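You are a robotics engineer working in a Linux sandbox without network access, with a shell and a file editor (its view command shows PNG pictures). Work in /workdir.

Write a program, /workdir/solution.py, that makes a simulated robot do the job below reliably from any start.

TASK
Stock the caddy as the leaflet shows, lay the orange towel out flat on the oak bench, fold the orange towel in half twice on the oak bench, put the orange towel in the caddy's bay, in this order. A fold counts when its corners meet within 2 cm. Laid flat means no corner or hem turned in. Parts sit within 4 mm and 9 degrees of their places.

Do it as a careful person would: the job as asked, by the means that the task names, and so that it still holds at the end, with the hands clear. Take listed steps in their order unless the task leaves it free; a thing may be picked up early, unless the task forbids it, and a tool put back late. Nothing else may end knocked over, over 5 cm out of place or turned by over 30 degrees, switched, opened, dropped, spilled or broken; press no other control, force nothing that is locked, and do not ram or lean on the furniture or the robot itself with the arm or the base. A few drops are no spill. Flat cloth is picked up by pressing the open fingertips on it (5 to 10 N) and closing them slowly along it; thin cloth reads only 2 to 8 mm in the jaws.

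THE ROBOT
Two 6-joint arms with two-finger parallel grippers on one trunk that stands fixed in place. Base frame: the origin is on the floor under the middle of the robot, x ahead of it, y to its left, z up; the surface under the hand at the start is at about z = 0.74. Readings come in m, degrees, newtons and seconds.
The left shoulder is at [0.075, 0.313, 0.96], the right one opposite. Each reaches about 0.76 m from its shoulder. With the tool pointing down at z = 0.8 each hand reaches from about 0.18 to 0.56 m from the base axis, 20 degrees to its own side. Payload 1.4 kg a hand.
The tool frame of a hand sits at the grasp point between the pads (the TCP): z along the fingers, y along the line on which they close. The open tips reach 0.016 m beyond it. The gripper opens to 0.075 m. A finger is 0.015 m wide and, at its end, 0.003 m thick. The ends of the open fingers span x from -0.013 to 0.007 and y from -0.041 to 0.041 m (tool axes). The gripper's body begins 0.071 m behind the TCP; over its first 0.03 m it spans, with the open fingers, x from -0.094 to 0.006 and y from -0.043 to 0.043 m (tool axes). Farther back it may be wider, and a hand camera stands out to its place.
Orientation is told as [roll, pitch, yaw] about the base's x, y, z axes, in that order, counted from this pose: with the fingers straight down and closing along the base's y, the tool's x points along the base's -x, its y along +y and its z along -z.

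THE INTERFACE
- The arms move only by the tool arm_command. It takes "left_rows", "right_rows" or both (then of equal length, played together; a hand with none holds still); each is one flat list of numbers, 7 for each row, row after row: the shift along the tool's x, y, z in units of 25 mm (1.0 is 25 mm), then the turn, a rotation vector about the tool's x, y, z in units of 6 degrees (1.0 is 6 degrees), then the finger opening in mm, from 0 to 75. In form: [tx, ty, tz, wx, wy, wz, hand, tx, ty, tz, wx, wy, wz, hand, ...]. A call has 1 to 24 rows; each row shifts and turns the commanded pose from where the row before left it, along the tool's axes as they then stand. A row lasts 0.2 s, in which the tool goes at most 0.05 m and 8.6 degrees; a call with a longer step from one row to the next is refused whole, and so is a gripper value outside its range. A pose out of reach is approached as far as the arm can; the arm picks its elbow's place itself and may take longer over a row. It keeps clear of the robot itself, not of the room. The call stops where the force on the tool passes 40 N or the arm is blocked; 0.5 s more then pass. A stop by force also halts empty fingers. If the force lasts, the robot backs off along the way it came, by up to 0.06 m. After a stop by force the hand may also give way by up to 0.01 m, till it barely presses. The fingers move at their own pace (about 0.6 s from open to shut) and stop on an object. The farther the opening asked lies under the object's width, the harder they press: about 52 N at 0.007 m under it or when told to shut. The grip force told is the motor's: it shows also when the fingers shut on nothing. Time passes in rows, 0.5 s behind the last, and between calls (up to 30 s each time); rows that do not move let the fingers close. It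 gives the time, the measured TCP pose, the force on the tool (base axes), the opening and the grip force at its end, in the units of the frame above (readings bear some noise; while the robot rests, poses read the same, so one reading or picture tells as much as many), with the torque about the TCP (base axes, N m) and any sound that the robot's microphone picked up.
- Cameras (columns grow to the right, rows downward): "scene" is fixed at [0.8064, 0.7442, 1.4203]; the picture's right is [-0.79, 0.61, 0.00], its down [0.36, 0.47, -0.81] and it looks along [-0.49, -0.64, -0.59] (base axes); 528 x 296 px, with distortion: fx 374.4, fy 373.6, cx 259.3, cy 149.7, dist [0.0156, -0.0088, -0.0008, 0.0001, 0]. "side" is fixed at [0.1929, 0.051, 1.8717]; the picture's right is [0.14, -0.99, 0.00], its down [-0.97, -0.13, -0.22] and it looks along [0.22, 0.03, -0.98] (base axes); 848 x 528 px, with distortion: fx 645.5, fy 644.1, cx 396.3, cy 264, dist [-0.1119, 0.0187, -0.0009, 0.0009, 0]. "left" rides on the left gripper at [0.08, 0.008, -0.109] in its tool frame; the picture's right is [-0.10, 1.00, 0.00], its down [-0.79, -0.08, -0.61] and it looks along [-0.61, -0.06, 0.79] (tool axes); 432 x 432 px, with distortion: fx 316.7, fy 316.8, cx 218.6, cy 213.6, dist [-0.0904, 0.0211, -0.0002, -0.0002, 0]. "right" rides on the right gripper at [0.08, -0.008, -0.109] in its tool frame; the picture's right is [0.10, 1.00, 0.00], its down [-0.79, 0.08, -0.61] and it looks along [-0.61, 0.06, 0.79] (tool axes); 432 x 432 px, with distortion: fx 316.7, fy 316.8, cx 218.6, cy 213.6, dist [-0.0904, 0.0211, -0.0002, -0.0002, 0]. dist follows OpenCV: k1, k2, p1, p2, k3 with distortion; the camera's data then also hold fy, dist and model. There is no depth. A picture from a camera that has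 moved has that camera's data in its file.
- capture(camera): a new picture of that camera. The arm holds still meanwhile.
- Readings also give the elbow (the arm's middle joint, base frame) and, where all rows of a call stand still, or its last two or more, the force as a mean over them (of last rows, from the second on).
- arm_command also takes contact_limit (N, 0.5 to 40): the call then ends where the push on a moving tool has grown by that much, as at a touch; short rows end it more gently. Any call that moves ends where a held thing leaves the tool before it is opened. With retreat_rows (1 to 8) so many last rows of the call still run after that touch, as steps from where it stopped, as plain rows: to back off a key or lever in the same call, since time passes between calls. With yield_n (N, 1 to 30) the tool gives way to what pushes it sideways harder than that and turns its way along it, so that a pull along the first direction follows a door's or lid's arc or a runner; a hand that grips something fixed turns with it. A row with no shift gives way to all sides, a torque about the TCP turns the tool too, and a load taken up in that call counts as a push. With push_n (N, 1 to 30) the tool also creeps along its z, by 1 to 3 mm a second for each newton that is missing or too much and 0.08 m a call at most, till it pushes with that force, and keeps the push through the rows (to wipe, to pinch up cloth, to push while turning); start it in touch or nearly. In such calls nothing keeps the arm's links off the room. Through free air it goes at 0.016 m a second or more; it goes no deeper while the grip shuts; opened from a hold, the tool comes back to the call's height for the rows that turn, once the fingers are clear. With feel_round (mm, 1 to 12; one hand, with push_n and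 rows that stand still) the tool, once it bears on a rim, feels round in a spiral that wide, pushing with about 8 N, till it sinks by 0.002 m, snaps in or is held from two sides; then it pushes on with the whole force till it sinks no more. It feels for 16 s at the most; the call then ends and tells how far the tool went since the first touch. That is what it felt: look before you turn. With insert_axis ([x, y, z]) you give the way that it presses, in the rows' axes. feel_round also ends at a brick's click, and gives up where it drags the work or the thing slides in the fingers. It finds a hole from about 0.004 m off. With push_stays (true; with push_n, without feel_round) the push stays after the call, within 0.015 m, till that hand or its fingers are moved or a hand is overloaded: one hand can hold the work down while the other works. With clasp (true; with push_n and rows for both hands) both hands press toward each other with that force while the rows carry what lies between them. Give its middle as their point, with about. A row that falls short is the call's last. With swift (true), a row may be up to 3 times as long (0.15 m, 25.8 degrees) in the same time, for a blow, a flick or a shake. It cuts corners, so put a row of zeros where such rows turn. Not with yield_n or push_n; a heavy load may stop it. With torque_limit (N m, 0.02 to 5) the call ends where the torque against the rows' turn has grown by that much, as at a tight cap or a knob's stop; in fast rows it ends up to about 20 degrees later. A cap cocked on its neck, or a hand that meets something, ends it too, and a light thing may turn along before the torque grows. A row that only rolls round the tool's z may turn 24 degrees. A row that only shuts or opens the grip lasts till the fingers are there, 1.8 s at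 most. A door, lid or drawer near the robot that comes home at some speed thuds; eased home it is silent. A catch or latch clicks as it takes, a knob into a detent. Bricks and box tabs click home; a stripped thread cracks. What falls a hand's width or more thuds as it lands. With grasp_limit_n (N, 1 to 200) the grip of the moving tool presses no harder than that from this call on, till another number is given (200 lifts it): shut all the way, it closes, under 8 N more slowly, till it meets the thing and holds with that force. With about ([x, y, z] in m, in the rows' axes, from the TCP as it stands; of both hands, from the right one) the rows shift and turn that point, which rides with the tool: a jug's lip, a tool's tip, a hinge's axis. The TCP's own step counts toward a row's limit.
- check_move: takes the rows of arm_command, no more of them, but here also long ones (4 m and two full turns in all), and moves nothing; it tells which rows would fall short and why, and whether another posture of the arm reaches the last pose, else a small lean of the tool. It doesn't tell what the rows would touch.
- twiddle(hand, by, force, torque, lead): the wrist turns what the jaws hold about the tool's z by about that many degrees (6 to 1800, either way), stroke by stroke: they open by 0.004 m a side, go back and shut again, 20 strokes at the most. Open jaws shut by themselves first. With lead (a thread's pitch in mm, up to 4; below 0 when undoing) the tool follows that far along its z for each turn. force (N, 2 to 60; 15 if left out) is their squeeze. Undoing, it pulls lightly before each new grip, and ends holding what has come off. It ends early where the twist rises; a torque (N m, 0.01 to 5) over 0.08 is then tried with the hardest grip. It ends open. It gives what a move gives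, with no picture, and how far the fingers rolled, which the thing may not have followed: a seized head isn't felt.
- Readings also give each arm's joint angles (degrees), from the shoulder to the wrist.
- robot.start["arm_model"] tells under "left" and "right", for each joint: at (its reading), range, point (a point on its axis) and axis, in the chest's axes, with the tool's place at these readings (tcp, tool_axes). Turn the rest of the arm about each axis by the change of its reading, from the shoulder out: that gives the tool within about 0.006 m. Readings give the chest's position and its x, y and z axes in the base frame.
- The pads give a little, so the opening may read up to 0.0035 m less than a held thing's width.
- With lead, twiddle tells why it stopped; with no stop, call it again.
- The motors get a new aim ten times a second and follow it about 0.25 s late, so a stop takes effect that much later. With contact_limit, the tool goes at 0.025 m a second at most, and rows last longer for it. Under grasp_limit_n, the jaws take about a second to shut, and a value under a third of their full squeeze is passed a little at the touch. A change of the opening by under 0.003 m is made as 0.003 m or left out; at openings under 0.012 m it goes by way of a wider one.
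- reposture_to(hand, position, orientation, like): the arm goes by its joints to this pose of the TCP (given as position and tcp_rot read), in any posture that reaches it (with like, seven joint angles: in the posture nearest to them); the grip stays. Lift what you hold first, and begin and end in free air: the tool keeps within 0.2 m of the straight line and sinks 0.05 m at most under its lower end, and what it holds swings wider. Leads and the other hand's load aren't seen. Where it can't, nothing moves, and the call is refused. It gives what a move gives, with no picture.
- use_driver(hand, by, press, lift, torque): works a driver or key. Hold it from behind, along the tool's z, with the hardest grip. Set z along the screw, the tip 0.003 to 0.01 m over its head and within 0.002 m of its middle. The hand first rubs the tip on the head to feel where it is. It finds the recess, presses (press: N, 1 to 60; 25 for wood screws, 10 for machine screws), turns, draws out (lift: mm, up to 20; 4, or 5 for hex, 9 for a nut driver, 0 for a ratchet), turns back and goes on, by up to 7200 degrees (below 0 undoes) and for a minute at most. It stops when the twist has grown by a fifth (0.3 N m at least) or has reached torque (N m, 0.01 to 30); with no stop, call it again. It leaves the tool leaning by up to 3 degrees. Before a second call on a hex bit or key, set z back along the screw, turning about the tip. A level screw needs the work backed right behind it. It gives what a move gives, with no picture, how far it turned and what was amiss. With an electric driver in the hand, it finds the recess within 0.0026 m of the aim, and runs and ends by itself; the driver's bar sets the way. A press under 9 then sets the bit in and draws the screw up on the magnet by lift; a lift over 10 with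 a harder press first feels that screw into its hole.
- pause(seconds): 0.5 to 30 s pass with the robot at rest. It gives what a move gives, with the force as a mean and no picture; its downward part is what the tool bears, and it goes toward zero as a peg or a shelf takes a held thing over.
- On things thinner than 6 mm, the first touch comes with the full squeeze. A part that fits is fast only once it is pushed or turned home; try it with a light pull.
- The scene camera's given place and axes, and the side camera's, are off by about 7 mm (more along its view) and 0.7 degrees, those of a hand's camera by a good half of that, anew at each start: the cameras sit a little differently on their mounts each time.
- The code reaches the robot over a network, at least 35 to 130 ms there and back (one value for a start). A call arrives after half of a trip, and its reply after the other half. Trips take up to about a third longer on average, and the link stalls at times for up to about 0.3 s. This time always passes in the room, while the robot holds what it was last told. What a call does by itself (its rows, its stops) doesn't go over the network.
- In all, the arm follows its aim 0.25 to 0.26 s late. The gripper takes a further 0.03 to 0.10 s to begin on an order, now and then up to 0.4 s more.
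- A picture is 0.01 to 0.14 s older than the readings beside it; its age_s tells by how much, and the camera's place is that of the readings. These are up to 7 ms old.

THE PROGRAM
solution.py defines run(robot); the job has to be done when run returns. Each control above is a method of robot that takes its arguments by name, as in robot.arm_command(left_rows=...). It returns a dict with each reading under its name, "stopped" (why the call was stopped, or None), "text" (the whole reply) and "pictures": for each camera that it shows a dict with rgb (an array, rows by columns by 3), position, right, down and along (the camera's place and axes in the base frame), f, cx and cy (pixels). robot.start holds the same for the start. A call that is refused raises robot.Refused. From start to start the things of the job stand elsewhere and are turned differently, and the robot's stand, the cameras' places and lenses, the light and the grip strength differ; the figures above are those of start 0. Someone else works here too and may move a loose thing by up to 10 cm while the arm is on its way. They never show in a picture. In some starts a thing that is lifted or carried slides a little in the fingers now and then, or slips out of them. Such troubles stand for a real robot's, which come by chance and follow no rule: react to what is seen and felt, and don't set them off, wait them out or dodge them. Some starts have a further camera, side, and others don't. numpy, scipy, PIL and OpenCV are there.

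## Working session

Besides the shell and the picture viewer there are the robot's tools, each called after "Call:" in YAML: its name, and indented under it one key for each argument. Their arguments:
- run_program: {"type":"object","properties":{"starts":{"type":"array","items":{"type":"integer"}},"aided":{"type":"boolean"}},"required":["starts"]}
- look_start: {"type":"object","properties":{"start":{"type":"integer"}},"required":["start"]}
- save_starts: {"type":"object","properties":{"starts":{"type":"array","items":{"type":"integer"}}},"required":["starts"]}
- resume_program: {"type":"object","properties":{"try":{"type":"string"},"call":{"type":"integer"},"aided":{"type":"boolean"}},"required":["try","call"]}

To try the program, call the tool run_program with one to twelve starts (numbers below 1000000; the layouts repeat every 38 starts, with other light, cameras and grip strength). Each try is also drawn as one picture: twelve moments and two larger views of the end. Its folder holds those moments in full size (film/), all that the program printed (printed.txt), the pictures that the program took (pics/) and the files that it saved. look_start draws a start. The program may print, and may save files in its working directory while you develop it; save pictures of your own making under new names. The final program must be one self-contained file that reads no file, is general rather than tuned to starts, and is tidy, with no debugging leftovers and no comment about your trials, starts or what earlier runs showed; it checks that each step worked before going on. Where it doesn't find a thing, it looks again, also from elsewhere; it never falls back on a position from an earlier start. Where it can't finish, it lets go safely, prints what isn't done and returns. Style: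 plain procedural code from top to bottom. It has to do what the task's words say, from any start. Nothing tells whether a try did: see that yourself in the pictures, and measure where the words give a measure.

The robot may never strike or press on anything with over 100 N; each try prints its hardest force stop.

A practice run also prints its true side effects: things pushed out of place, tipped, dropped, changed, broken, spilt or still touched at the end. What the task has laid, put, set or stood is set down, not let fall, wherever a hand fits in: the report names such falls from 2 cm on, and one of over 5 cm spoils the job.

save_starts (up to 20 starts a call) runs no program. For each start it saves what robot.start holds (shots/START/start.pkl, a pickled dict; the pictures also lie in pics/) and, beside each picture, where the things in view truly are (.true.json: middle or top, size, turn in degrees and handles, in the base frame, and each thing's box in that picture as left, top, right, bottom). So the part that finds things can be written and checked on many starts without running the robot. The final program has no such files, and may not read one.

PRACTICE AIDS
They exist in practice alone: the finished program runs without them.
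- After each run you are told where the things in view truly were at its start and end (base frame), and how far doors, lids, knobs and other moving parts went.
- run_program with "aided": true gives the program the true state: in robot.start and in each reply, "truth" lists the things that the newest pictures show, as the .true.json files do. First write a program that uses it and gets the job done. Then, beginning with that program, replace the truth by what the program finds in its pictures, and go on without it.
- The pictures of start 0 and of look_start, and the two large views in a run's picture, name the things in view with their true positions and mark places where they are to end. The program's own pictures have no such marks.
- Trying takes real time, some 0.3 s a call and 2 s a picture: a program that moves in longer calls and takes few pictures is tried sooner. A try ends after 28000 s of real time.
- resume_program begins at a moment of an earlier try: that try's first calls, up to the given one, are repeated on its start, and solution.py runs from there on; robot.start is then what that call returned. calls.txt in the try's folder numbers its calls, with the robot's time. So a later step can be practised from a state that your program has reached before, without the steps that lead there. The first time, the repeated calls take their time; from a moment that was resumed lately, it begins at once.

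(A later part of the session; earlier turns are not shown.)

```bash
cd /workdir; sed -n 431,833p src/towel.py
```

```text
        set_grip(["left"], 0.03)
        lead([{"left": above(hold_now("left"), 0.05)}], 0.01)
        tray["at"] = goal
        if see_tray() and np.linalg.norm(state["things"]["tray"]["at"] - goal) < 0.015:
            return True
    return False


def make_room():
    """Chooses the patch for the towel, and slides the tray aside if it leaves too little room."""
    seen = "tray" in state["things"] and see_tray()
    merit, *patch = best_patch()
    if seen and merit < GOOD - 0.5:
        tray = state["things"].pop("tray")
        better, *wider = best_patch()
        state["things"]["tray"] = tray
        if better > merit + 0.5:
            state["tray home"] = tray["at"]
            places = [tray["at"] + [0, y, 0] for y in np.arange(0.02, max(0.03, state["left end"] - 0.06 - tray["at"][1]), 0.01)]
            slide_tray(max(places, key=lambda at: min(gap_to_box(dict(tray, at=at), TRAY_HALF, TRAY_TOP, patch_points(*wider)).min(), 0.045)))
            merit, *patch = best_patch()
    log('patch', merit, patch)  #dev
    return patch


# ---------------------------------------------------------------- laying flat
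# Two corners are pinched, and the towel is hung from them, drawn taut and led down a slope, so that its free end lands
# first. From a heap that leaves a hem straight, and hung by a whole hem the towel lies flat.

CORNER_PINCHES = ((0.05, 0.008), (0.06, 0.012), (0.07, 0.014))
LEAST_SPAN = 0.2


def slope_to(middle, way):
    """The points of the slope on which a hanging towel is laid on the patch, clear of the leaflet and of the bench's edge."""
    top, foot = -0.19, 0.135
    if way[0] > 0.7:
        top = max(top, 0.235 - middle[0])
    if way[0] < -0.7:
        top = next((along for along in np.arange(top, -0.12, 0.005) if gaps(np.array([middle + along * way + side * cross(UP, way) for side in (-0.15, 0.15)]),
                                                                          ("bench", "towel", "tray", "caddy") + SUPPLIES).min() > 0.035), -0.12)
        foot = min(top + 0.325, middle[0] - max(state["front"] + 0.035, 0.25))
    return [middle + top * way + 0.337 * UP] + [middle + (top + part * (foot - top)) * way + (0.29 - 0.285 * part) * UP for part in (0, 0.25, 0.55, 0.88, 1)]


def plan_hanging(cloth, a, b, ahead, opening, margin):
    """The holds at these two corners, after their merit, and the way that the towel is then laid."""
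    plans = [(-math.inf, None, None)]
    for corners, way in (({"left": b, "right": a}, ahead), ({"left": a, "right": b}, -ahead)):
        yaw = bearing(corners["left"] - corners["right"]) - 90
        if abs(wrap(yaw - bearing(ahead))) < 115:
            merit, holds = best_station({hand: hold_options(hand, pinch_places(cloth, corners[hand], yaw - 12 * side, opening, margin), 15, LOW_TILTS, opening)
                                         for hand, side in SIDES.items()})
            plans.append((merit - 0.01 * abs(wrap(yaw - bearing(ahead))), holds, way))
    return max(plans, key=lambda plan: plan[0])


def hang_and_lay(holds, way, middle, ahead, opening):
    """Hangs the towel from the holds and lays it on the patch, the held hem facing that way."""
    chord, start = (holds["left"] - holds["right"])[:3], (holds["left"] + holds["right"])[:3] / 2
    span, turn = np.linalg.norm(chord), wrap(bearing(ahead) + 90 - bearing(chord))
    turns = {hand: np.clip(wrap(hold[3] + turn - bearing(ahead)), -50, 50) + bearing(ahead) - hold[3] for hand, hold in holds.items()}
    slope, left = slope_to(middle, way), cross(UP, ahead)

    def pair(point, width, part=1.0):
        return station({hand: np.array([*(point + side * width / 2 * heading(bearing(chord) + part * turn)), holds[hand][3] + part * turns[hand], 25, 0]) for hand, side in SIDES.items()})

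    pivot = np.array([0.42, 0.6 * middle[1], CLOTH_Z])
    done = carry([pair(start + min(1.0, 2 * part) * (pivot - start) + height * UP, span - 0.01 * part, part)
                  for part, height in ((0.0, 0.06), (0.25, 0.16), (0.5, 0.23), (0.75, 0.28), (1.0, 0.31))] + [pair(slope[0], span - 0.01)], THINNEST, 0.02)
    snap('hung', ('scene',))  #dev
    if done:
        top = pair(slope[0], span + 0.02)
        for wanted in np.arange(span, 0.45, 0.012):
            lead([{hand: shifted(top[hand], side * (wanted - span - 0.02) / 2 * left) for hand, side in SIDES.items()}], touching=True)
            taut = np.linalg.norm((hold_now("left") - hold_now("right"))[:3])
            log('span', round(wanted, 3), round(taut, 4), width_now('left'), width_now('right'))  #dev
            if wanted - taut > 0.011 or not has_cloth(holds, THINNEST):
                break
        snap('taut', ('scene',))  #dev
        done = carry([pair(point, min(taut, SIDE)) for point in slope[1:]], -1, 0.02)
        snap('lain', ('scene',))  #dev
    if done:
        release({hand: side * left for hand, side in SIDES.items()}, opening, 0.022, way)
    else:
        put_down(holds)
    note_towel(middle, ahead)


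def draw_out(cloth, facing, middle, opening, margin):
    """One hand takes the corner that faces this way and draws the towel out long across the patch. False if it catches nothing."""
    plans = []
    for turn in (0, 90, 180, 270):
        corner = cloth["outline"][np.argmax(cloth["outline"] @ heading(facing + turn))]
        for hand in OTHER:
            merit, hold = hold_options(hand, pinch_places(cloth, corner, bearing(corner - ARM_BASE[hand]), opening, margin), 15, LOW_TILTS, opening)[0]
            plans.append((min(merit, 0.1 * merit) - 0.01 * turn, hand, hold))
    _, hand, hold = max(plans, key=lambda plan: plan[0])
    log('draw out', hand, hold.round(3))  #dev
    if not pinch({hand: hold}, opening, 8, np.zeros(3), THINNEST):
        return False
    way = heading(90 * SIDES[hand])
    slope = [np.array([*point, bearing(point - ARM_BASE[hand]), 20, 0]) for point in slope_to(np.array([0.42, *middle[1:]]), way)]
    lifted = [shifted(hold, part * (slope[0] - hold)[:3] * [1, 1, 0] + height * UP) for part, height in ((0, 0.08), (0.1, 0.22), (0.3, 0.32))]
    if carry([station({hand: step}) for step in lifted + slope], THINNEST, 0.02):
        release({hand: way}, opening)
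    else:
        put_down([hand])
    note_towel(middle)
    return True


def corner_pairs(cloth, facing, held):
    """Pairs of corners to hang the towel by, after their faults: whole hems, best the far one but not the one last held, and the outermost corners to each side."""
    pairs = [(fault + np.interp(out[0], (-1, 0, 1), (2, 4, 0)) + 6 * (held is not None and out @ held > 0.7), a, b) for fault, a, b in whole_hems(cloth) for out in [cross(unit(b - a), UP)]]
    points = np.array([corner["at"] for corner in corners_of(cloth)] if len(corners_of(cloth)) > 2 else cloth["outline"])
    for quarter in range(4):
        ends = [points[np.argmax(points @ np.array([heading(facing + 90 * quarter + side) for side in (-spread, spread)]).T, axis=0)] for spread in (45, 65, 85)]
        pairs += [(11 + 2 * quarter, a, b) for a, b in ends if np.linalg.norm(b - a) > LEAST_SPAN][:1]
    return sorted(pairs, key=lambda pair: pair[0])


def plan_laying(cloth, facing, held, missed, ahead, opening, margin):
    """The best holds to hang the towel by, and the way to lay it, or None if the hands can't well take any. Pairs that were missed come last."""
    plans = []
    for fault, a, b in corner_pairs(cloth, facing, held):
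        fault += 4 * sum(np.linalg.norm((a + b) / 2 - place) < 0.04 for place in missed[1:])
        if not plans or 0.3 * GOOD - fault > max(plan[0] for plan in plans):
            merit, holds, way = plan_hanging(cloth, a, b, ahead, opening, margin)
            plans += [(min(merit, 0.3 * merit) - fault, holds, way)] * bool(merit > -5)
            log('pair', round(fault, 1), a[:2].round(3), b[:2].round(3), round(merit, 1), holds and {h[0]: v[[0, 1, 3, 4]].round(3).tolist() for h, v in holds.items()})  #dev
    return max(plans, key=lambda plan: plan[0], default=(0, None, None))[1:]


def is_ready(cloth, middle, ahead, passes):
    """Whether the towel lies flat on its patch, with room round it to be folded. Less is asked with each pass that was made."""
    planned, room = (gaps(points, ("bench", "towel", "leaflet")).min() for points in (patch_points(middle, ahead), cloth["outline"]))
    log('room', round(planned, 3), round(room, 3), round(cloth["outline"][:, 0].min() - state["front"], 3))  #dev
    return (is_flat(cloth) and cloth["area"] > (1.008 - 0.003 * passes) * SIDE ** 2 and np.linalg.norm(cloth["middle"] - middle) < 0.04
            and room > min(planned - 0.01, 0.024) - 0.002 * passes and cloth["outline"][:, 0].min() > state["front"] - 0.012 - 0.002 * passes)


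def lay_flat(middle, ahead, held):
    """Spreads the towel on the patch, best not by the hem that faces the way held. Gives it as it is then seen, or None.

    A towel that lies doubled opens only when its top layer alone is caught, so it is pinched more finely."""
    missed, thick = [], 0
    for count in range(20):
        cloth = see_towel()
        if not cloth or is_ready(cloth, middle, ahead, count):
            return cloth
        doubled = held is not None and cloth["area"] < 0.6 * SIDE ** 2
        opening, margin = CORNER_PINCHES[len(missed) % 3]
        opening -= 0.006 * (doubled + thick)
        holds, way = plan_laying(cloth, 15 + 90 * (count - len(missed) - thick), held, missed, ahead, opening, margin)
        if not holds or len(missed) > 3 or cloth["area"] < 0.32 * SIDE ** 2:
            missed, thick, held = [] if draw_out(cloth, 225 + 90 * (count - len(missed)), middle, opening, margin) else missed + [cloth["middle"]], 0, None
        elif not (felt := pinch(holds, opening, 8, np.zeros(3), THINNEST)):
            missed.append((holds["left"] + holds["right"])[:3] / 2)
        elif doubled and thick < 2 and has_cloth(holds, 0.0058):
            log('THICK')  #dev
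            release({hand: np.zeros(3) for hand in holds}, opening)
            thick += 1
        else:
            snap('pinched', ('scene',))  #dev
            hang_and_lay(felt, way, middle, ahead, 0.05)
            missed, thick, held = [], 0, way
    return None


# ---------------------------------------------------------------- folding
# A hem is pinched across, with the outer finger on the bench just beyond it, so that only a curl stands in the jaws.
# It is carried over in an arc, and the hand leans on to lay that curl out flat.

ARC = ((0.14, 0.045), (0.37, 0.08), (0.63, 0.08), (0.84, 0.05), (0.97, 0.012), (1.0, 0.0))
PLY = 0.006
# By the number of layers: the opening, the push, how far beyond the hem and how much lower the outer fingertip stands,
# how far the hand leans over as it closes, and the least that the shut jaws read when they hold them all.
PINCHES = {1: {"opening": 0.048, "push": 7, "beyond": 0.005, "step": 0.0035, "scoop": 0, "least": THINNEST},
           2: {"opening": 0.054, "push": 12, "beyond": 0.006, "step": 0.0075, "scoop": 32, "least": 0.0035},
           4: {"opening": 0.074, "push": 12, "beyond": 0.008, "step": 0.013, "scoop": 32, "least": 0.007}}


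def leaning(yaw, way, angle):
    """The lean that lays the hand over toward the way."""
    return -angle * float(heading(yaw + 90) @ way)


def edge_options(hand, cloth, points, outward, twists, how):
    """Holds across the towel's edge at one of these points and with one of these twists, the first liked best."""
    opening, places = how["opening"], []
    for rank, point in enumerate(points):
        edge = point + np.clip(depth_in(cloth, [point])[0], -0.01, 0.01) * outward
        for order, twist in enumerate(twists):
            out = heading(bearing(outward) + twist)
            middle = np.array([*(edge + (how["beyond"] / (out @ outward) - opening / 2) * out)[:2], BENCH_Z + how["step"] / 2])
            places += [(0.8 * rank + 0.6 * order, middle, yaw, leaning(yaw, out, math.degrees(how["step"] / opening))) for yaw in wrap(bearing(out) + np.array([-90, 90]))]
    options = hold_options(hand, places, 10, LOW_TILTS, opening)
    return sorted(((merit - 0.15 * (how["scoop"] - scoop_for(hand, hold, opening, -outward, how["scoop"])), hold) for merit, hold in options), key=lambda option: -option[0])


def pinch_hem(holds, inward, how):
    return pinch(holds, how["opening"], how["push"], inward, how["least"], how["scoop"])


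def mirrored(vector, way):
    return vector - 2 * (vector @ way) * way


def arc(holds, ends, way, parts):
    """The stations on which the hands carry a hem over to the ends."""
    stations = []
    for part, height in parts:
        wishes = {}
        for hand, hold in holds.items():
            yaw = hold[3] + part * wrap(bearing(mirrored(heading(hold[3]), way)) - hold[3])
            wishes[hand] = np.array([*(hold[:3] + part * (ends[hand] - hold[:3]) + height * UP), yaw, min(hold[4], 20), leaning(yaw, way, 35 * part)])
        stations.append(station(wishes))
    return stations


def turn_over(holds, ends, way, layers, edges):
    """Carries the held hem over to lie at the ends. Twice on the way each hand looks at the edges, rows of two ends and the way outward, that it is to meet."""
    ends = {hand: np.array([*end[:2], holds[hand][2] + 2 * layers * PLY]) for hand, end in ends.items()}
    moved = {hand: np.zeros(3) for hand in holds}
    for parts, step, most in ((ARC[:4], 0.015, 0.04), (ARC[4:5], 0.01, 0.015), (ARC[5:], 0.006, 0)):
        stations = arc(holds, {hand: end + moved[hand] for hand, end in ends.items()}, way, parts)
        if not carry(stations, 0.7 * PINCHES[layers]["least"], step):
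            return put_down(holds)
        for hand in holds if most else ():
            view = look(hand)
            for start, end, outward in edges[hand]:
                moved[hand] += np.clip(edge_shift(view, start + moved[hand], end + moved[hand], outward), -most, most) * outward
        if most: snap('over' if most > 0.02 else 'low', ('scene',))  #dev
    for hand, hold in stations[-1].items():
        settle(hand, hold_pose(hold)[0], 0.002)
        log('down', hand, np.round(hold_now(hand), 4), np.round(hold, 4)); look(hand)  #dev
    snap('down', ('scene',))  #dev
    release({hand: way for hand in holds}, PINCHES[layers]["opening"] + 0.012, 0.03, rise=0.006)


def fold_once(cloth, misses):
    """Both hands take the far corners and lay them on the near ones. False if they don't catch them.

    The top layer is laid a little to the right: it is the inner one of the second fold, and then comes out longer on the left."""
    box = box_of(cloth)
    near, far = (dict(zip(("right", "left"), sorted(part, key=lambda corner: corner[1]))) for part in np.split(box[np.argsort(box[:, 0])], 2))
    way = unit(sum(near.values()) - sum(far.values()))
    outward = {hand: unit(far[hand] - far[OTHER[hand]]) for hand in far}
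    how = dict(PINCHES[1], opening=PINCHES[1]["opening"] + 0.006 * misses)
    merit, holds = best_station({hand: edge_options(hand, cloth, far[hand] - np.outer((0.01, 0.025, 0.045), outward[hand]), -way, side * np.array([45, 37, 55, 30]), how)
                                 for hand, side in SIDES.items()})
    log('fold1', round(merit, 1), holds)  #dev
    holds = pinch_hem(holds, way, how)
    if holds:
        log('holds', holds); snap('1pinched', ('scene',))  #dev
        aims = {"left": 0.002 * way + 0.004 * outward["right"], "right": 0.007 * way + 0.009 * outward["right"]}
        ends = {hand: near[hand] + mirrored(hold[:3] - far[hand], way) + aims[hand] for hand, hold in holds.items()}
        edges = {hand: [(corner - 0.01 * outward[hand], corner - 0.05 * outward[hand], way), (corner - 0.006 * way, corner - 0.036 * way, outward[hand])] for hand, corner in near.items()}
        note_towel(box.mean(0) + SIDE / 4 * way, way, (SIDE / 4, SIDE / 2))
        turn_over(holds, ends, way, 1, edges)
    return bool(holds)


def fold_again(cloth, misses):
    """One hand takes the strip's left end, near its loose corners, and lays it on the right end. False if it doesn't catch both layers."""
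    box = box_of(cloth)
    met, taken = (part[np.argsort(part[:, 0])] for part in np.split(box[np.argsort(box[:, 1])], 2))
    way, across, plans = unit(met.mean(0) - taken.mean(0)), unit(met[1] - met[0]), []
    how = dict(PINCHES[2], opening=PINCHES[2]["opening"] + 0.006 * misses)
    for hand in OTHER:
        merit, hold = edge_options(hand, cloth, taken[0] + np.outer((0.042, 0.06, 0.078), unit(taken[1] - taken[0])), -way, (0, -12, 12), how)[0]
        ends = [(0.06 * (30 - lean), met[0] + mirrored(hold[:3] - taken[0], way) + 0.025 * UP, hold[3], leaning(hold[3], way, lean)) for lean in (30, 15, 0)]
        plans.append((min(merit, hold_options(hand, ends, 10, LOW_TILTS)[0][0]), hand, hold))
    log('fold2', how['opening'], [(round(p[0], 1), p[1], p[2].round(3)) for p in plans])  #dev
    _, hand, hold = max(plans, key=lambda plan: plan[0])
    holds = pinch_hem({hand: hold}, way, how)
    if holds:
        log('holds', holds); snap('2pinched', ('scene',))  #dev
        note_towel(box.mean(0) + SIDE / 4 * way, way, (SIDE / 4, SIDE / 4))
        end = met[0] + mirrored(holds[hand][:3] - taken[0], way) - 0.003 * way - 0.004 * across
        turn_over(holds, {hand: end}, way, 2, {hand: [(met[0] + 0.008 * across, met[0] + 0.06 * across, way)]})
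    return bool(holds)


# ---------------------------------------------------------------- stowing
# The folded towel is pinched across the side where its four hems lie, so that none of them can slide. It hangs from there,
# is carried over the supplies and led down a ramp into the bay, so that its last fold lands first.

HANGING = 0.16
RAMP = ((0.0, 0.19), (-0.08, 0.17), (-0.085, 0.135), (-0.04, 0.085), (0.005, 0.04), (0.02, 0.024))


def bay_middle():
    caddy = state["things"]["caddy"]
    if VAR['bench'] is not None: return VAR['bench']  #dev
    return np.array([*(caddy["at"] + caddy["axes"][:, :2] @ BAY_MIDDLE[:2])[:2], CADDY_FLOOR])


def hem_options(cloth):
    """The right hand's holds across the four hems of the folded towel, and the way that these face."""
    box = box_of(cloth)
    hems = sorted(box[np.argsort(box[:, 1])[:2]], key=lambda corner: corner[0])
    outward = unit(sum(hems) / 2 - box.mean(0))
    points = hems[0] + np.outer((VAR['near'], 0.078), unit(hems[1] - hems[0]))
    return edge_options("right", cloth, points, outward, (0,), PINCHES[4]), outward


def shove(cloth):
    """Sets the open fingers on the folded towel and slides it to the left, away from the supplies."""
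    start, shift = np.array([*cloth["middle"][:2], BENCH_Z + PINCHES[4]["step"]]), 0.09 * heading(90)
    options = [(hand, np.array([*start, yaw, tilt, 0])) for yaw in (0, -20, 20, -40, 40) for tilt in sorted(LOW_TILTS, key=abs) for hand in ("right", "left")]
    hand, hold = best_of(options, lambda option: (ease(option[0], shifted(option[1], part * shift), 0.07) for part in (0, 1)))[1]
    log('shove', hand, hold.round(3))  #dev
    park(OTHER[hand])
    if touch_down(hand, hold, 0.07, 5):
        rub({hand: [shifted(hold_now(hand), part * shift) for part in np.linspace(0, 1, 16)[1:]]}, 5)
        note_towel(start + shift, half=(SIDE / 4, SIDE / 4))
    lead([{hand: above(hold_now(hand), 0.05)}], 0.008)


def ramp_into_bay(hold, turn, way, aside):
    """The holds on the ramp, after their merit. Each keeps the tilt with which the towel was taken as far as the arm's reach lets it."""
    merits, ramp = [], []
    for ahead, height in RAMP:
        steps = [np.array([*(bay_middle() + ahead * way + aside * cross(UP, way) + height * UP), hold[3] + turn, hold[4] + more, 0]) for more in (0, 6, -6, 12, -12, 21, 30)]
        merit, step = best_of(steps, lambda step: [min(GOOD, merit + 2, 4 * merit + 2) - (0.06 + 0.003 / height) * abs(step[4] - hold[4])
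                                                   for merit in [ease("right", step, PINCHES[4]["opening"] if height < 0.03 else 0.04)]])
        merits.append(merit)
        ramp.append(step)
    return min(merits), ramp


def plan_stowing(cloth):
    """The right hand's way with the folded towel: the holds from its hems up, those on the ramp, and the way that the hems face now and then."""
    (options, outward), along, plans = hem_options(cloth), bearing(state["things"]["caddy"]["axes"][:, 0]), []
    along = bearing(outward) if VAR['bench'] is not None else along  #dev
    for merit, hold in options:
        lifted = [shifted(hold, height * UP - back * outward) * [1, 1, 1, 1, 1, 0] for back, height in ((0.03, 0.08), (0.05, 0.17))]
        merit, aside = min(merit, 2 * ease("right", lifted[-1]) + 4), (hold[:3] - box_of(cloth).mean(0)) @ cross(UP, outward)
        for quarter in range(4):
            way = heading(along + 90 * quarter)
            turn = wrap(bearing(way) - bearing(outward))
            if abs(turn) < 120 and merit + GOOD > max((plan[0] for plan in plans), default=-math.inf):
                least, ramp = ramp_into_bay(hold, turn, way, aside)
                plans.append((merit + least - 0.01 * abs(turn) - 2 * (quarter % 2), [hold] + lifted, ramp, way))
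    merit, holds, ramp, way = max(plans, key=lambda plan: plan[0])
    for hold, most in zip(ramp[-3:], (VAR['lean'] * 0.5, VAR['lean'], VAR['lean'])):
        hold[5] = next((lean for part in (1, 0.7, 0.4) for lean in [leaning(hold[3], way, part * most)] if ease("right", np.append(hold[:5], lean)) > 2), 0)
    log('stow', VAR['near'], round(merit, 1), holds[0].round(3), way.round(2), ramp[-1].round(3), [step[4] for step in ramp])  #dev
    return holds, ramp, outward, way


def over_supplies(start, end):
    """The stations on which the hanging towel passes over the supplies that stand between these two holds."""
    line = np.linspace(start[:2], end[:2], 20)
    tops = [CADDY_FLOOR + HEIGHTS[name] for name in SUPPLIES if np.linalg.norm(line - hole_of(name)[:2], axis=1).min() < 0.125]
    tops = [] if VAR['bench'] is not None else tops  #dev
    return [station({"right": np.array([*point, max(tops) + HANGING, start[3], start[4], 0])}, (0, -15, 15, -30, 30, -50, 50)) for point in line[[0, 10, 19]]] if tops else []


def stow(cloth):
    """The right hand carries the twice folded towel into the caddy's bay. False if it doesn't catch all the layers."""
    (hold, *lifted), ramp, outward, way = plan_stowing(cloth)
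    least = PINCHES[4]["least"] / 2
    if not pinch_hem({"right": hold}, -outward, PINCHES[4]):
        return False
    snap('3pinched', ('scene',))  #dev
    done = carry([{"right": step} for step in lifted], least)
    snap('3up', ('scene',)); look('right')  #dev
    done = done and carry(over_supplies(lifted[-1], ramp[0]) + [{"right": ramp[0]}], least, 0.02)
    if done and carry([{"right": step} for step in ramp[1:]], least, 0.01):
        snap('3down', ('scene',)); look('right')  #dev
        release({"right": way}, PINCHES[4]["opening"])
        note_towel(bay_middle(), way, (SIDE / 4, SIDE / 4))
    else:
        put_down(["right"])
    return True


def see_stowed():
    """The towel as the right hand sees it in the bay, or None."""
    park("left")
    state["grip"]["right"] = 75.0
    views = [look_at("right", bay_middle(), turn, tilt, 0.33) for turn, tilt in ((0, -15), (-50, -10), (50, -10))]
    return cloth_map([view for view in views if view], bay_middle(), CADDY_FLOOR + 2 * PLY) if any(views) else None


def is_stowed(cloth):
    """Whether the towel lies folded within the bay."""
    reach = np.abs(((cloth["outline"] - bay_middle()) @ state["things"]["caddy"]["axes"])[:, :2]).max(0)
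    log('bay', (reach - BAY_HALF).round(3))  #dev
    return (reach < BAY_HALF + 0.006).all() and is_packet(cloth)


def is_strip(cloth):
    """Whether the towel shows as folded in half, corner on corner."""
    return shows_as(cloth, (0.144, SIDE - 0.017), (0.168, SIDE + 0.022)) and not creased(cloth, 0.026)


def is_packet(cloth):
    """Whether the towel shows as folded in half twice, corner on corner."""
    return shows_as(cloth, 0.135, 0.185) and not creased(cloth, 0.034)
```

```bash
cd /workdir; cat src/move.py
```

```text
# ---------------------------------------------------------------- moving
# Rows are steps from the commanded pose, which is kept in state["aim"]. Friction holds each joint back by its
# lag, so the aim leads by that much along the way the joint last turned.

LAG = np.array([0.3, 0.8, 0.55, 0.4, 0.35, 0.35])
STIFFNESS = np.radians([80, 80, 80, 10, 10, 10])
BACKLASH = np.array([0.1, 0, 0, 0, 0, 0])
STILL = [0.0] * 6


def read_pose(hand):
    reply = state["reply"]
    return np.array(reply[hand + "_position"]), Rotation.from_euler("xyz", reply[hand + "_tcp_rot"], degrees=True).as_matrix() @ TOOL_DOWN


def joints_now(hand):
    return joints_for(hand, *read_pose(hand)) + state["loose"][hand]


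def tool_now(hand):
    return true_pose(hand, joints_now(hand))


def width_now(hand):
    return state["reply"][hand + "_grip_width"]


def play(rows, **options):
    """Plays rows, a list for each hand; tells why they were stopped, if they were."""
    for first in range(0, len(next(iter(rows.values()))), 24):
        flat = {hand + "_rows": [float(x) for row in part[first:first + 24] for x in row] for hand, part in rows.items()}
        before = {hand: joints_now(hand) for hand in rows}
        state["reply"] = state["robot"].arm_command(**flat, **options)
        for hand in rows:
            state["loose"][hand] = np.clip(before[hand] - joints_for(hand, *read_pose(hand)), -BACKLASH, BACKLASH)
        if state["reply"]["stopped"]:
            for hand in rows:
                state["aim"][hand] = read_pose(hand)
            return state["reply"]["stopped"]
    return None


def command(paths, touching=False, opening=None):
    """Leads each hand through its list of joint readings; the lists are equally long. The fingers go evenly to the opening, if one is given."""
    aims, runs = {}, {}
    for hand, path in paths.items():
        last, way, runs[hand] = joints_now(hand), state["way"][hand], np.zeros(6)
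        aims[hand] = [state["aim"][hand]]
        for q in path:
            moving = np.abs(q - last) > 0.06
            turned = np.where(moving, np.sign(q - last), way)
            runs[hand] = np.where(turned == way, runs[hand], 0) + np.abs(q - last) * moving
            way, last = turned, np.where(moving, q, last)
            aims[hand].append(pose_for(hand, q + LAG * way))
        state["way"][hand], state["aim"][hand] = way, aims[hand][-1]
    rows = {hand: [] for hand in paths}
    for k in range(len(path)):
        steps = {hand: (a[k + 1][0] - a[k][0], rotvec(a[k][1].T @ a[k + 1][1])) for hand, a in aims.items()}
        count = max(int(max(np.linalg.norm(shift) / 0.048, np.linalg.norm(turn) / 0.145)) + 1 for shift, turn in steps.values())
        for hand, (shift, turn) in steps.items():
            for part in range(count):
                axes = aims[hand][k][1] @ rot(turn * part / count)
                rows[hand].append([*(shift @ axes / count / 0.025), *(np.degrees(turn) / count / 6), state["grip"][hand]])
    for hand in paths:
        rows[hand].append(STILL + [state["grip"][hand]])
        if opening is not None:
            rows[hand] = [row[:6] + [1000 * width] for row, width in zip(rows[hand], np.linspace(width_now(hand), opening, len(rows[hand])))]
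            state["grip"][hand] = 1000 * opening
    stopped = play(rows)
    for hand, path in paths.items():
        if not stopped and not touching:
            state["loose"][hand] = np.where(runs[hand] > 0.6, -BACKLASH * state["way"][hand], state["loose"][hand])
            q, aimed = joints_now(hand), joints_for(hand, *state["aim"][hand])
            missed = np.linalg.norm(pose_for(hand, q)[0] - pose_for(hand, path[-1])[0]) > 0.02
            state["aim"][hand] = pose_for(hand, np.where((runs[hand] > 0.4) | missed, q + LAG * state["way"][hand], aimed))
        log('move', hand[0], len(rows[hand]), 't' * touching, np.round(tool_now(hand)[0], 4), np.round((tool_now(hand)[0] - true_pose(hand, path[-1])[0]) * 1000, 1), round(width_now(hand) * 1000, 1), stopped or '', extra())  #dev
    return stopped


def set_grip(hands, opening, **options):
    for hand in hands:
        state["grip"][hand] = opening * 1000.0
    return play({hand: [STILL + [opening * 1000.0]] for hand in hands}, **options)


def levers(hand, point, q=None):
    """How a point of the tool moves for each degree of each joint."""
    q = joints_now(hand) if q is None else q
    places = np.array([p + R @ point for p, R in (pose_for(hand, q + 0.1 * e) for e in np.eye(7, 6, -1))])
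    return (places[1:] - places[0]).T / 0.1


def aim_at(hand, q, count=1):
    """Takes the aim to these joint readings in so many rows. Gives how far the tool went."""
    before, start, rows = joints_now(hand), tool_now(hand)[0], []
    count = max(count, steps_between(state["aim"][hand], pose_for(hand, q), 0.03))
    for between in np.linspace(joints_for(hand, *state["aim"][hand]), q, count + 1)[1:]:
        (p, R), aim = state["aim"][hand], pose_for(hand, between)
        rows.append([*((aim[0] - p) @ R / 0.025), *(np.degrees(rotvec(R.T @ aim[1])) / 6), state["grip"][hand]])
        state["aim"][hand] = aim
    play({hand: rows + [STILL + [state["grip"][hand]]]})
    turned = joints_now(hand) - before
    state["way"][hand] = np.where(np.abs(turned) > 0.08, np.sign(turned), state["way"][hand])
    log('nudge', hand[0], np.round((tool_now(hand)[0] - start) * 1000, 1), np.round(state['reply'][hand + '_contact_force'], 1), state['reply']['stopped'] or '')  #dev
    return tool_now(hand)[0] - start


def nudge(hand, down, aside=(0, 0, 0)):
    """Lowers the aim by a small step and shifts it with the least turn of the joints. Gives how far the tool went."""
    p, R = state["aim"][hand]
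    point = state["held"][hand]["at"] if state["held"][hand] else np.zeros(3)
    return aim_at(hand, joints_for(hand, p - down * UP, R) + np.linalg.pinv(levers(hand, point)) @ aside)


def give_of(hand, point, force, q=None):
    """How far the joints give when the tool's point bears straight down with this force."""
    return -force * np.degrees(levers(hand, point, q)[2]) / STIFFNESS


def bearing_down(hand, point, force):
    """The aim, as joint readings, at which the tool's point bears straight down with this force."""
    turns = give_of(hand, point, force)
    return joints_now(hand) + turns + np.clip(turns, -LAG, LAG)


def press(hand, point, force):
    """Bears down on what the tool's point touches. Gives how far the tool went."""
    return aim_at(hand, bearing_down(hand, point, force), 2)


def poses_between(a, b, count):
    turn = rotvec(a[1].T @ b[1])
    return [(a[0] + (b[0] - a[0]) * k / count, a[1] @ rot(turn * k / count)) for k in range(1, count + 1)]


def steps_between(a, b, step):
    return int(max(np.linalg.norm(b[0] - a[0]) / step, np.linalg.norm(rotvec(a[1].T @ b[1])) / 0.12)) + 1


def straight(hand, a, b, step):
    return [read_joints(hand, *pose) for pose in poses_between(a, b, steps_between(a, b, step))]


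def by_joints(hand, a, b, step):
    count = int(max(np.abs(b - a).max() / 6.5, np.linalg.norm(pose_for(hand, a)[0] - pose_for(hand, b)[0]) / step)) + 1
    return [a + (b - a) * k / count for k in range(1, count + 1)]


def slide(hand, goal, step=0.02):
    """Moves the tool in a straight line."""
    return command({hand: straight(hand, tool_now(hand), goal, step)})


def settle(hand, place, within):
    """Corrects the tool's place till it is within so much of the one wanted."""
    for _ in range(6):
        off = place - tool_now(hand)[0]
        if np.linalg.norm(off * [1, 1, 0.6]) < within:
            break
        nudge(hand, 0.0, np.clip(off, -0.004, 0.004))


def look(hand):
    picture = state["robot"].capture(camera=hand)
    view = hand_view(hand, picture["pictures"][hand], width_now(hand))
    view["joints"] = view["joints"] + state["loose"][hand]
    place_view(view)
    keep(view, picture)  #dev
    return view


# ---------------------------------------------------------------- keeping clear

ENVELOPES = {"yellow": [(0.078, 0.012), (0.108, 0.0165)], "white": [(0.086, 0.016)], "red": [(0.074, 0.025), (0.086, 0.017), (0.128, 0.005)],
             "blue": [(0.09, 0.018), (0.128, 0.0105)], "pink": [(0.108, 0.011)], "purple": [(0.055, 0.0135), (0.084, 0.0085)], "green": [(0.056, 0.026)]}
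HAND_BALLS = np.array([[-0.044, 0, -0.125, 0.04], [0.088, 0, -0.118, 0.026], [-0.005, 0, -0.003, 0.02]]
                      + [[x, side * y, z, r] for side in (-1, 1) for x, y, z, r in ((-0.045, 0.075, -0.07, 0.03), (-0.06, 0.02, -0.04, 0.022))])
WALL_Y = -0.6


@functools.lru_cache(None)
def gripper_balls(millimetres):
    """The gripper as balls in tool axes, rows of place and radius: first the two blades, then the rest."""
    half, blades = millimetres / 2000.0, []
    for back in np.linspace(0, 0.058, 7):
        low, high = max(-0.09, -0.009 - 1.45 * back), 0.007 - 0.09 * back
        for s in np.linspace(-1, 1, 2 + int((high - low) / 0.016)):
            thick = 0.003 + back * (0.12 + 0.26 * (1 - s * s))
            blades += [[(low + high + s * (high - low)) / 2, side * y, 0.016 - back, 0.0] for side in (-1, 1) for y in (half, half + thick)]
    outer = max(0.046, half + 0.024)
    rest = [[x, y, z, 0.004] for x in (-0.09, -0.067, -0.044, -0.021, 0.002) for y in np.linspace(-outer, outer, 9) for z in (-0.066, -0.097)]
    rest += [[x, y, -0.048, 0.004] for x in (-0.07, -0.044, -0.018) for y in (-outer, -half - 0.014, half + 0.014, outer)]
    rest += [[-0.044, 0, z, 0.042] for z in (-0.125, -0.16, -0.19)] + [[x, 0, -0.128, 0.009] for x in (0.0, 0.015, 0.03, 0.045, 0.06)]
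    return np.array(blades), np.array(rest + [[0.088, 0, -0.118, 0.03]])


def supply_balls(thing):
    angle = np.linspace(0, 2 * math.pi, 8, endpoint=False)
    heights = np.linspace(0, HEIGHTS[thing["name"]], 6)
    radii = [next(r for top, r in ENVELOPES[thing["name"]] if top >= h - 1e-6) for h in heights]
    own = np.array([[r * math.cos(a), r * math.sin(a), h] for h, r in zip(heights, radii) for a in angle])
    return np.column_stack([thing["at"] + own @ thing["axes"].T, np.zeros(len(own))])


def outside(a, b):
    """Distance from a body, given the distances beyond two of its faces that meet squarely."""
    return np.hypot(np.maximum(a, 0), np.maximum(b, 0)) + np.minimum(np.maximum(a, b), 0)


def gap_to_supply(thing, points):
    own = (points - thing["at"]) @ thing["axes"]
    out = np.hypot(own[:, 0], own[:, 1])
    return np.min([outside(out - r, np.maximum(own[:, 2] - top, -own[:, 2])) for top, r in ENVELOPES[thing["name"]]], axis=0)


def gap_to_box(thing, half, top, points):
    own = np.abs((points - thing["at"]) @ thing["axes"])
    return outside(outside(own[:, 0] - half[0], own[:, 1] - half[1]), points[:, 2] - top)


def gaps(points, without=()):
    """Distance of each point from all that stands about, but for what is named in without."""
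    found = [points[:, 1] - WALL_Y, outside(points[:, 0] - 0.14, points[:, 2] - 0.93)]
    if "bench" not in without:
        found.append(points[:, 2] - BENCH_Z)
    for name, thing in state["things"].items():
        if name in without:
            continue
        if name in PROFILES:
            found.append(gap_to_supply(thing, points))
        elif name == "leaflet":
            x, y, z = ((points - thing["at"]) @ thing["axes"]).T
            face = np.max([z * math.cos(LEAFLET_SLOPE) - x * math.sin(LEAFLET_SLOPE), z - LEAFLET_TOP, x - 0.22], axis=0)
            found.append(outside(face, np.abs(y) - LEAFLET_HALF) - 0.006)
        elif name == "caddy":
            in_bay = np.min(BAY_HALF - np.abs(((points - thing["at"]) @ thing["axes"])[:, :2] - BAY_MIDDLE[:2]), axis=1)
            found.append(np.maximum(gap_to_box(thing, CADDY_HALF, CADDY_TOP, points), np.minimum(in_bay, points[:, 2] - CADDY_FLOOR)))
        else:
            half, top = (TRAY_HALF, TRAY_TOP) if name == "tray" else (thing["half"], thing["top"])
            found.append(gap_to_box(thing, half, top, points))
    return np.min(found, axis=0)


def arm_parts(hand, pose, q):
    """The elbow, the wrist, and the way of the link beyond the wrist."""
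    out = heading(q[0])
    upper, link = (math.sin(a) * out + math.cos(a) * UP for a in np.radians([q[1], q[1] + q[2] + q[3]]))
    return ARM_BASE[hand] + SHOULDER_OUT * out + UPPER_ARM * upper, pose[0] - pose[1] @ WRIST_TO_TCP - WRIST_LINK * link, link


def arm_balls(hand, q):
    """The forearm, the wrist's motors and the gripper as a few balls, rows of place and radius."""
    p, R = pose_for(hand, q)
    elbow, wrist, link = arm_parts(hand, (p, R), q)
    hinge = cross(link, heading(q[0] + 90))
    arm = [[*(elbow + part * (wrist - elbow)), 0.035] for part in (0, 0.25, 0.5, 0.75)]
    arm += [[*(wrist + along * link + out * hinge), r] for along, out, r in ((0, 0, 0.055), (0.037, 0.06, 0.035), (0.074, 0.006, 0.036), (0.074, 0.066, 0.038))]
    return np.vstack([arm, np.column_stack([p + HAND_BALLS[:, :3] @ R.T, HAND_BALLS[:, 3]])])


def apart(a, b):
    """The distance between two sets of balls."""
    return float((np.linalg.norm(a[:, None, :3] - b[:, :3], axis=2) - a[:, None, 3] - b[:, 3]).min())


def clearance(hand, pose, opening, held=None, without=(), q=None):
    """The least distance of the hand, its forearm and what it holds from anything else."""
    p, R = pose
    balls = np.vstack(gripper_balls(round(opening * 1000)) + ((supply_balls(held),) if held else ()))
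    elbow, wrist, _ = arm_parts(hand, pose, joints_for(hand, p, R) if q is None else q)
    points = np.vstack([p + balls[:, :3] @ R.T, wrist + np.linspace(0, 0.8, 5)[:, None] * (elbow - wrist)])
    camera = points[len(balls) - (len(supply_balls(held)) if held else 0) - 1]
    own_arm = np.linalg.norm((camera - ARM_BASE[hand])[:2]) - 0.085
    return min(float((gaps(points, without) - np.append(balls[:, 3], [0.045] * 5)).min()), own_arm)


def within_reach(hand, pose):
    return min(joint_margin(read_joints(hand, *pose)), joints_for(hand, *pose)[2] - JOINT_LOW[2] + 6)


def raised(hand, pose, z):
    """The pose at height z or above, drawn toward the arm as far as its reach needs."""
    p = np.array([pose[0][0], pose[0][1], max(z, pose[0][2])])
    for _ in range(12):
        if z <= pose[0][2] or within_reach(hand, (p, pose[1])) > 0:
            break
        p = p + 0.015 * unit((ARM_BASE[hand] - p) * [1, 1, 0])
    return p, pose[1]


def travel(hand, goal, without=()):
    """Takes the hand to the goal by the lowest way that keeps clear of everything."""
    start, held = tool_now(hand), state["held"][hand]
    opening, step = max(width_now(hand), state["grip"][hand] / 1000.0), 0.028 if held else 0.04
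    ends = [(pose[0], clearance(hand, pose, opening, held, without)) for pose in (start, goal)]
    best, other = None, arm_balls(OTHER[hand], joints_now(OTHER[hand]))
    for lift in np.arange(0, 0.25, 0.03):
        z = min(start[0][2], goal[0][2]) + lift
        up, over = raised(hand, start, z), raised(hand, goal, z)
        first, second = read_joints(hand, *up), read_joints(hand, *over)
        path = straight(hand, start, up, 0.02) + [first] if z > start[0][2] + 0.005 else []
        path += by_joints(hand, first, second, step)
        path += [second] + straight(hand, over, goal, 0.02) if z > goal[0][2] + 0.005 else [read_joints(hand, *goal)]
        spare = 1.0
        for q in by_halves(path):
            pose = true_pose(hand, q)
            need = min([0.025] + [gap + 0.25 * np.linalg.norm(pose[0] - p) for p, gap in ends]) - 0.003
            spare = min(spare, clearance(hand, pose, opening, held, without, q) - need, (joint_margin(q) + 3) / 500, apart(arm_balls(hand, q), other) - 0.008)
        if best is None or spare > best[0]:
            best = spare, path
        if spare >= 0:
            break
    log('travel', hand[0], round(lift, 2), round(best[0], 3), np.round([e[1] for e in ends], 3))  #dev
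    return command({hand: best[1]})


def by_halves(path):
    return path + [(a + b) / 2 for a, b in zip(path, path[1:])]


def park(hand):
    side = np.sign(ARM_BASE[hand][1])
    if side * tool_now(hand)[0][1] < 0.36 or tool_now(hand)[0][2] < 0.93:
        travel(hand, (np.array([0.29, side * 0.39, 0.97]), tool_axes(side * 15, 0)))


def lookout(hand, target, turn, tilt, distance):
    """A clear pose from which the hand's camera sees the target, near the wanted turn from the arm's way, tilt and distance."""
    place, _ = mount_of(hand)
    yaw, best = bearing(target - ARM_BASE[hand]), None
    options = [(abs(more) + 0.7 * abs(lean) + 200 * farther + 40 * (1 - part), more, lean, farther, part) for more in (0, 10, 20, 30, 40)
               for lean in (0, -12, 12) for farther in (0, 0.04, 0.09, 0.15) for part in (1.0, 0.5)]
    for _, more, lean, farther, part in sorted(options):
        R = tool_axes(yaw + part * turn, tilt + more, lean)
        pose = target - R @ (place + (distance + farther) * unit([-0.38, -0.04 * np.sign(place[1]), 0.92])), R
        if within_reach(hand, pose) > 2 and clearance(hand, pose, state["grip"][hand] / 1000.0, state["held"][hand]) > state["berth"]:
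            best = pose
            break
    return best


def look_at(hand, target, turn=0, tilt=0, distance=0.28):
    pose = lookout(hand, np.asarray(target, float), turn, tilt, distance)
    if pose is None:
        return None
    travel(hand, pose)
    return look(hand)
```

```bash
cd /workdir; cat t63.py; python t63.py 035; ls runs | tail -30
```

```text
# per-layer offsets through fold 2 and the stows
import sys,re,glob,json,numpy as np
run=sys.argv[1]
def nums(s): return np.array([float(x) for x in re.findall(r'-?\d+\.?\d*(?:e-?\d+)?',s)])
def C(l): return np.array(json.loads(re.search(r'\[\[.*?\]\]',l).group(0)))
for f in sorted(glob.glob('runs/%s_start*/log.txt'%run), key=lambda s:int(re.search(r'start(\d+)',s).group(1))):
    s=int(re.search(r'start(\d+)',f).group(1)); order=None; on=False
    if len(sys.argv)>2 and str(s) not in sys.argv[2:]: continue
    for l in open(f):
        w=l.split()
        if len(w)<3 or not w[0].isdigit(): continue
        if w[2]=='fold2':
            c0=last; o=np.argsort(c0[:,1]); R,Lf=o[:2],o[2:]
            L1,L2=R[np.argsort(c0[R,2])]; L4,L3=Lf[np.argsort(c0[Lf,2])]; order=[L1,L2,L3,L4]
            way=(c0[R].mean(0)-c0[Lf].mean(0))*[1,1,0]; way/=np.linalg.norm(way); on=True; print('\n%d'%s,end=' ')
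        elif w[2]=='stow' and on:
            v=nums(' '.join(w[3:])); way2=np.array([v[8],v[9],0]); yaw=np.radians(v[5]-90); way=np.array([np.cos(yaw),np.sin(yaw),0]); print('\n    stow near%d lean%d t%d'%(v[0]*1000,v[16],v[6]),end=' ')
        elif w[2]=='shove' and on: print('\n    shove',end=' ')
        elif w[2]=='closed' and on: v=nums(' '.join(w[4:])); print('cl',v[:6].round().astype(int).tolist(),'w%.1f'%(v[9]*1000),end=' ')
        elif w[2]=='TOWEL':
            last=C(l)
            if on and w[3] in('seen','end'):
                if w[3]=='end': way=way2
                lat=np.array([-way[1],way[0],0]); c=last[order]-last[order[1]]
                print('a',(c@way).round().astype(int).tolist(),'l',(c@lat).round().astype(int).tolist(),'z',(last[order,2]-740).tolist(),end=' ')
                if w[3]=='end': on=False
        elif w[2]=='ROUND': on=False
print()

129 cl [-2, 11, -2, 2, -3, -16] w8.0 a [3, 0, 18, -8] l [-15, 0, -5, -7] z [5, 9, 4, 39] 
    stow near40 lean0 t12 cl [-4, 8, -3, 0, -1, 5] w17.8 a [6, 0, 16, -6] l [-18, 0, -2, -19] z [3, 9, 3, 19] 
    shove a [6, 0, 18, -9] l [-18, 0, -1, -20] z [3, 9, 3, 18] 
    stow near78 lean32 t24 cl [-11, 2, -3, 1, -2, 2] w14.3 a [0, 0, 18, -11] l [-20, 0, -9, -21] z [3, 9, 3, 22] 
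    stow near40 lean22 t12 cl [-4, 7, 0, -1, -1, 2] w18.2 a [6, 0, 16, -9] l [-12, 0, -6, -23] z [9, 15, 9, 29] 
130 cl [1, 14, -2, 3, -2, -14] w8.7 a [1, 0, 12, -8] l [-2, 0, 9, 7] z [3, 9, 24, 25] 
    stow near78 lean32 t6 cl [8, 10, -2, -1, 1, 14] w13.2 a [-1, 0, 7, -11] l [-1, 0, 4, -2] z [3, 9, 16, 22] 
    stow near40 lean32 t6 cl [0, 2, -3, -1, 0, 16] w14.1 a [-3, 0, 6, -11] l [-4, 0, 0, -6] z [3, 8, 17, 25] 
    stow near78 lean0 t0 cl [2, 9, -3, 0, 0, 13] w14.7 a [-5, 0, -1, -23] l [-1, 0, -4, -7] z [9, 14, 22, 31] 
132 cl [0, 11, -1, 3, -1, -16] w9.9 a [-2, 0, 11, -3] l [-16, 0, -1, -14] z [-1, 9, 15, 19] 
    stow near78 lean0 t12 cl [4, 12, 2, 0, -1, 10] w9.4 a [-8, 0, 8, -2] l [-9, 0, -8, -22] z [3, 6, 12, 15] 
    shove a [-9, 0, 8, -4] l [-10, 0, -7, -21] z [3, 6, 12, 15] 
    stow near40 lean0 t0 cl [1, 14, -1, -1, -2, 16] w12.2 a [-14, 0, 12, 0] l [-10, 0, 0, -16] z [3, 3, 13, 17] 
    stow near78 lean22 t18 cl [-12, 32, 3, 0, 0, 22] w12.9 a [-10, 0, 0, -17] l [-3, 0, -2, -15] z [20, 37, 46, 35] 
133 cl [2, 7, -1, 3, -1, -16] w6.6 a [-7, 0, 19, -4] l [-3, 0, 10, 5] z [3, 7, 7, 32] 
    stow near40 lean0 t6 cl [3, 29, 0, -1, -1, 19] w10.9 a [-20, 0, 11, -10] l [-11, 0, 9, -5] z [4, 3, 4, 27] 
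    stow near78 lean32 t12 cl [0, 20, -2, 0, 0, 18] w15.0 a [-37, 0, 14, -12] l [-20, 0, 10, -9] z [4, 3, 3, 23] 
    stow near40 lean22 t6 cl [-3, 22, -1, -2, -1, 18] w16.8 a [-35, 0, 14, -10] l [29, 0, 7, -11] z [9, 9, 9, 22] 
137 cl [3, 5, -1, 1, 0, -15] w8.7 a [0, 0, 13, -6] l [-3, 0, 10, 5] z [5, 10, 8, 33] 
    stow near40 lean0 t6 cl [14, 20, -2, 0, 2, 20] w14.3 a [4, 0, 9, -5] l [-1, 0, 9, -2] z [3, 16, 8, 26] 
    stow near78 lean32 t12 cl [1, 17, 0, 0, 0, 13] w12.2 a [-21, 0, 7, -8] l [-13, 0, 8, -3] z [3, 3, 3, 21] 
    stow near40 lean22 t18 cl [4, 10, 0, -1, 0, 13] w12.2 a [-40, 0, 9, 1] l [-30, 0, 7, 6] z [9, 9, 9, 24] 
138 cl [1, 7, -2, 0, 0, -11] w12.4 a [3, 0, 18, -6] l [2, 0, 5, -5] z [3, 8, 17, 22] 
    shove a [2, 0, 17, -7] l [2, 0, 5, -4] z [3, 8, 17, 22] 
    stow near40 lean32 t18 cl [-1, 11, 1, -2, -2, 15] w12.2 a [-55, 0, 19, -4] l [58, 0, 3, -4] z [2, 3, 6, 16] 
    stow near78 lean0 t12 cl [-3, 11, 0, -1, -1, 16] w13.3 a [-53, 0, 15, -11] l [51, 0, 8, -3] z [8, 9, 13, 35] 
144 cl [3, -5, -1, 2, 0, -13] w8.7 a [5, 0, 12, -16] l [-2, 0, 24, 13] z [4, 10, 18, 19] 
151 cl [4, -7, -3, 1, 1, -18] w6.3 a [-5, 0, 1, -24] l [-8, 0, 6, -15] z [3, 9, 16, 19] 
    stow near40 lean32 t12 cl [1, 23, 0, -1, 0, 19] w15.8 a [-1, 0, 1, -16] l [-7, 0, 4, -16] z [3, 9, 14, 21] 
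    stow near78 lean0 t12 cl [0, 8, 0, -2, 0, 13] w11.7 a [-60, 0, -1, -23] l [57, 0, 1, -17] z [2, 3, 10, 15] 
    stow near40 lean0 t12 cl [-3, 28, 3, -2, -2, 21] w12.4 a [-15, 0, 0, -23] l [-16, 0, 3, -15] z [9, 9, 16, 26] 
031_start12
032_start12
033_start40
033_start43
033_start48
033_start50
034_start76
034_start77
034_start78
034_start79
034_start82
034_start83
034_start84
034_start85
034_start89
034_start90
034_start96
034_start98
035_start118
035_start125
035_start129
035_start130
035_start131
035_start132
035_start133
035_start137
035_start138
035_start144
035_start149
035_start151
```

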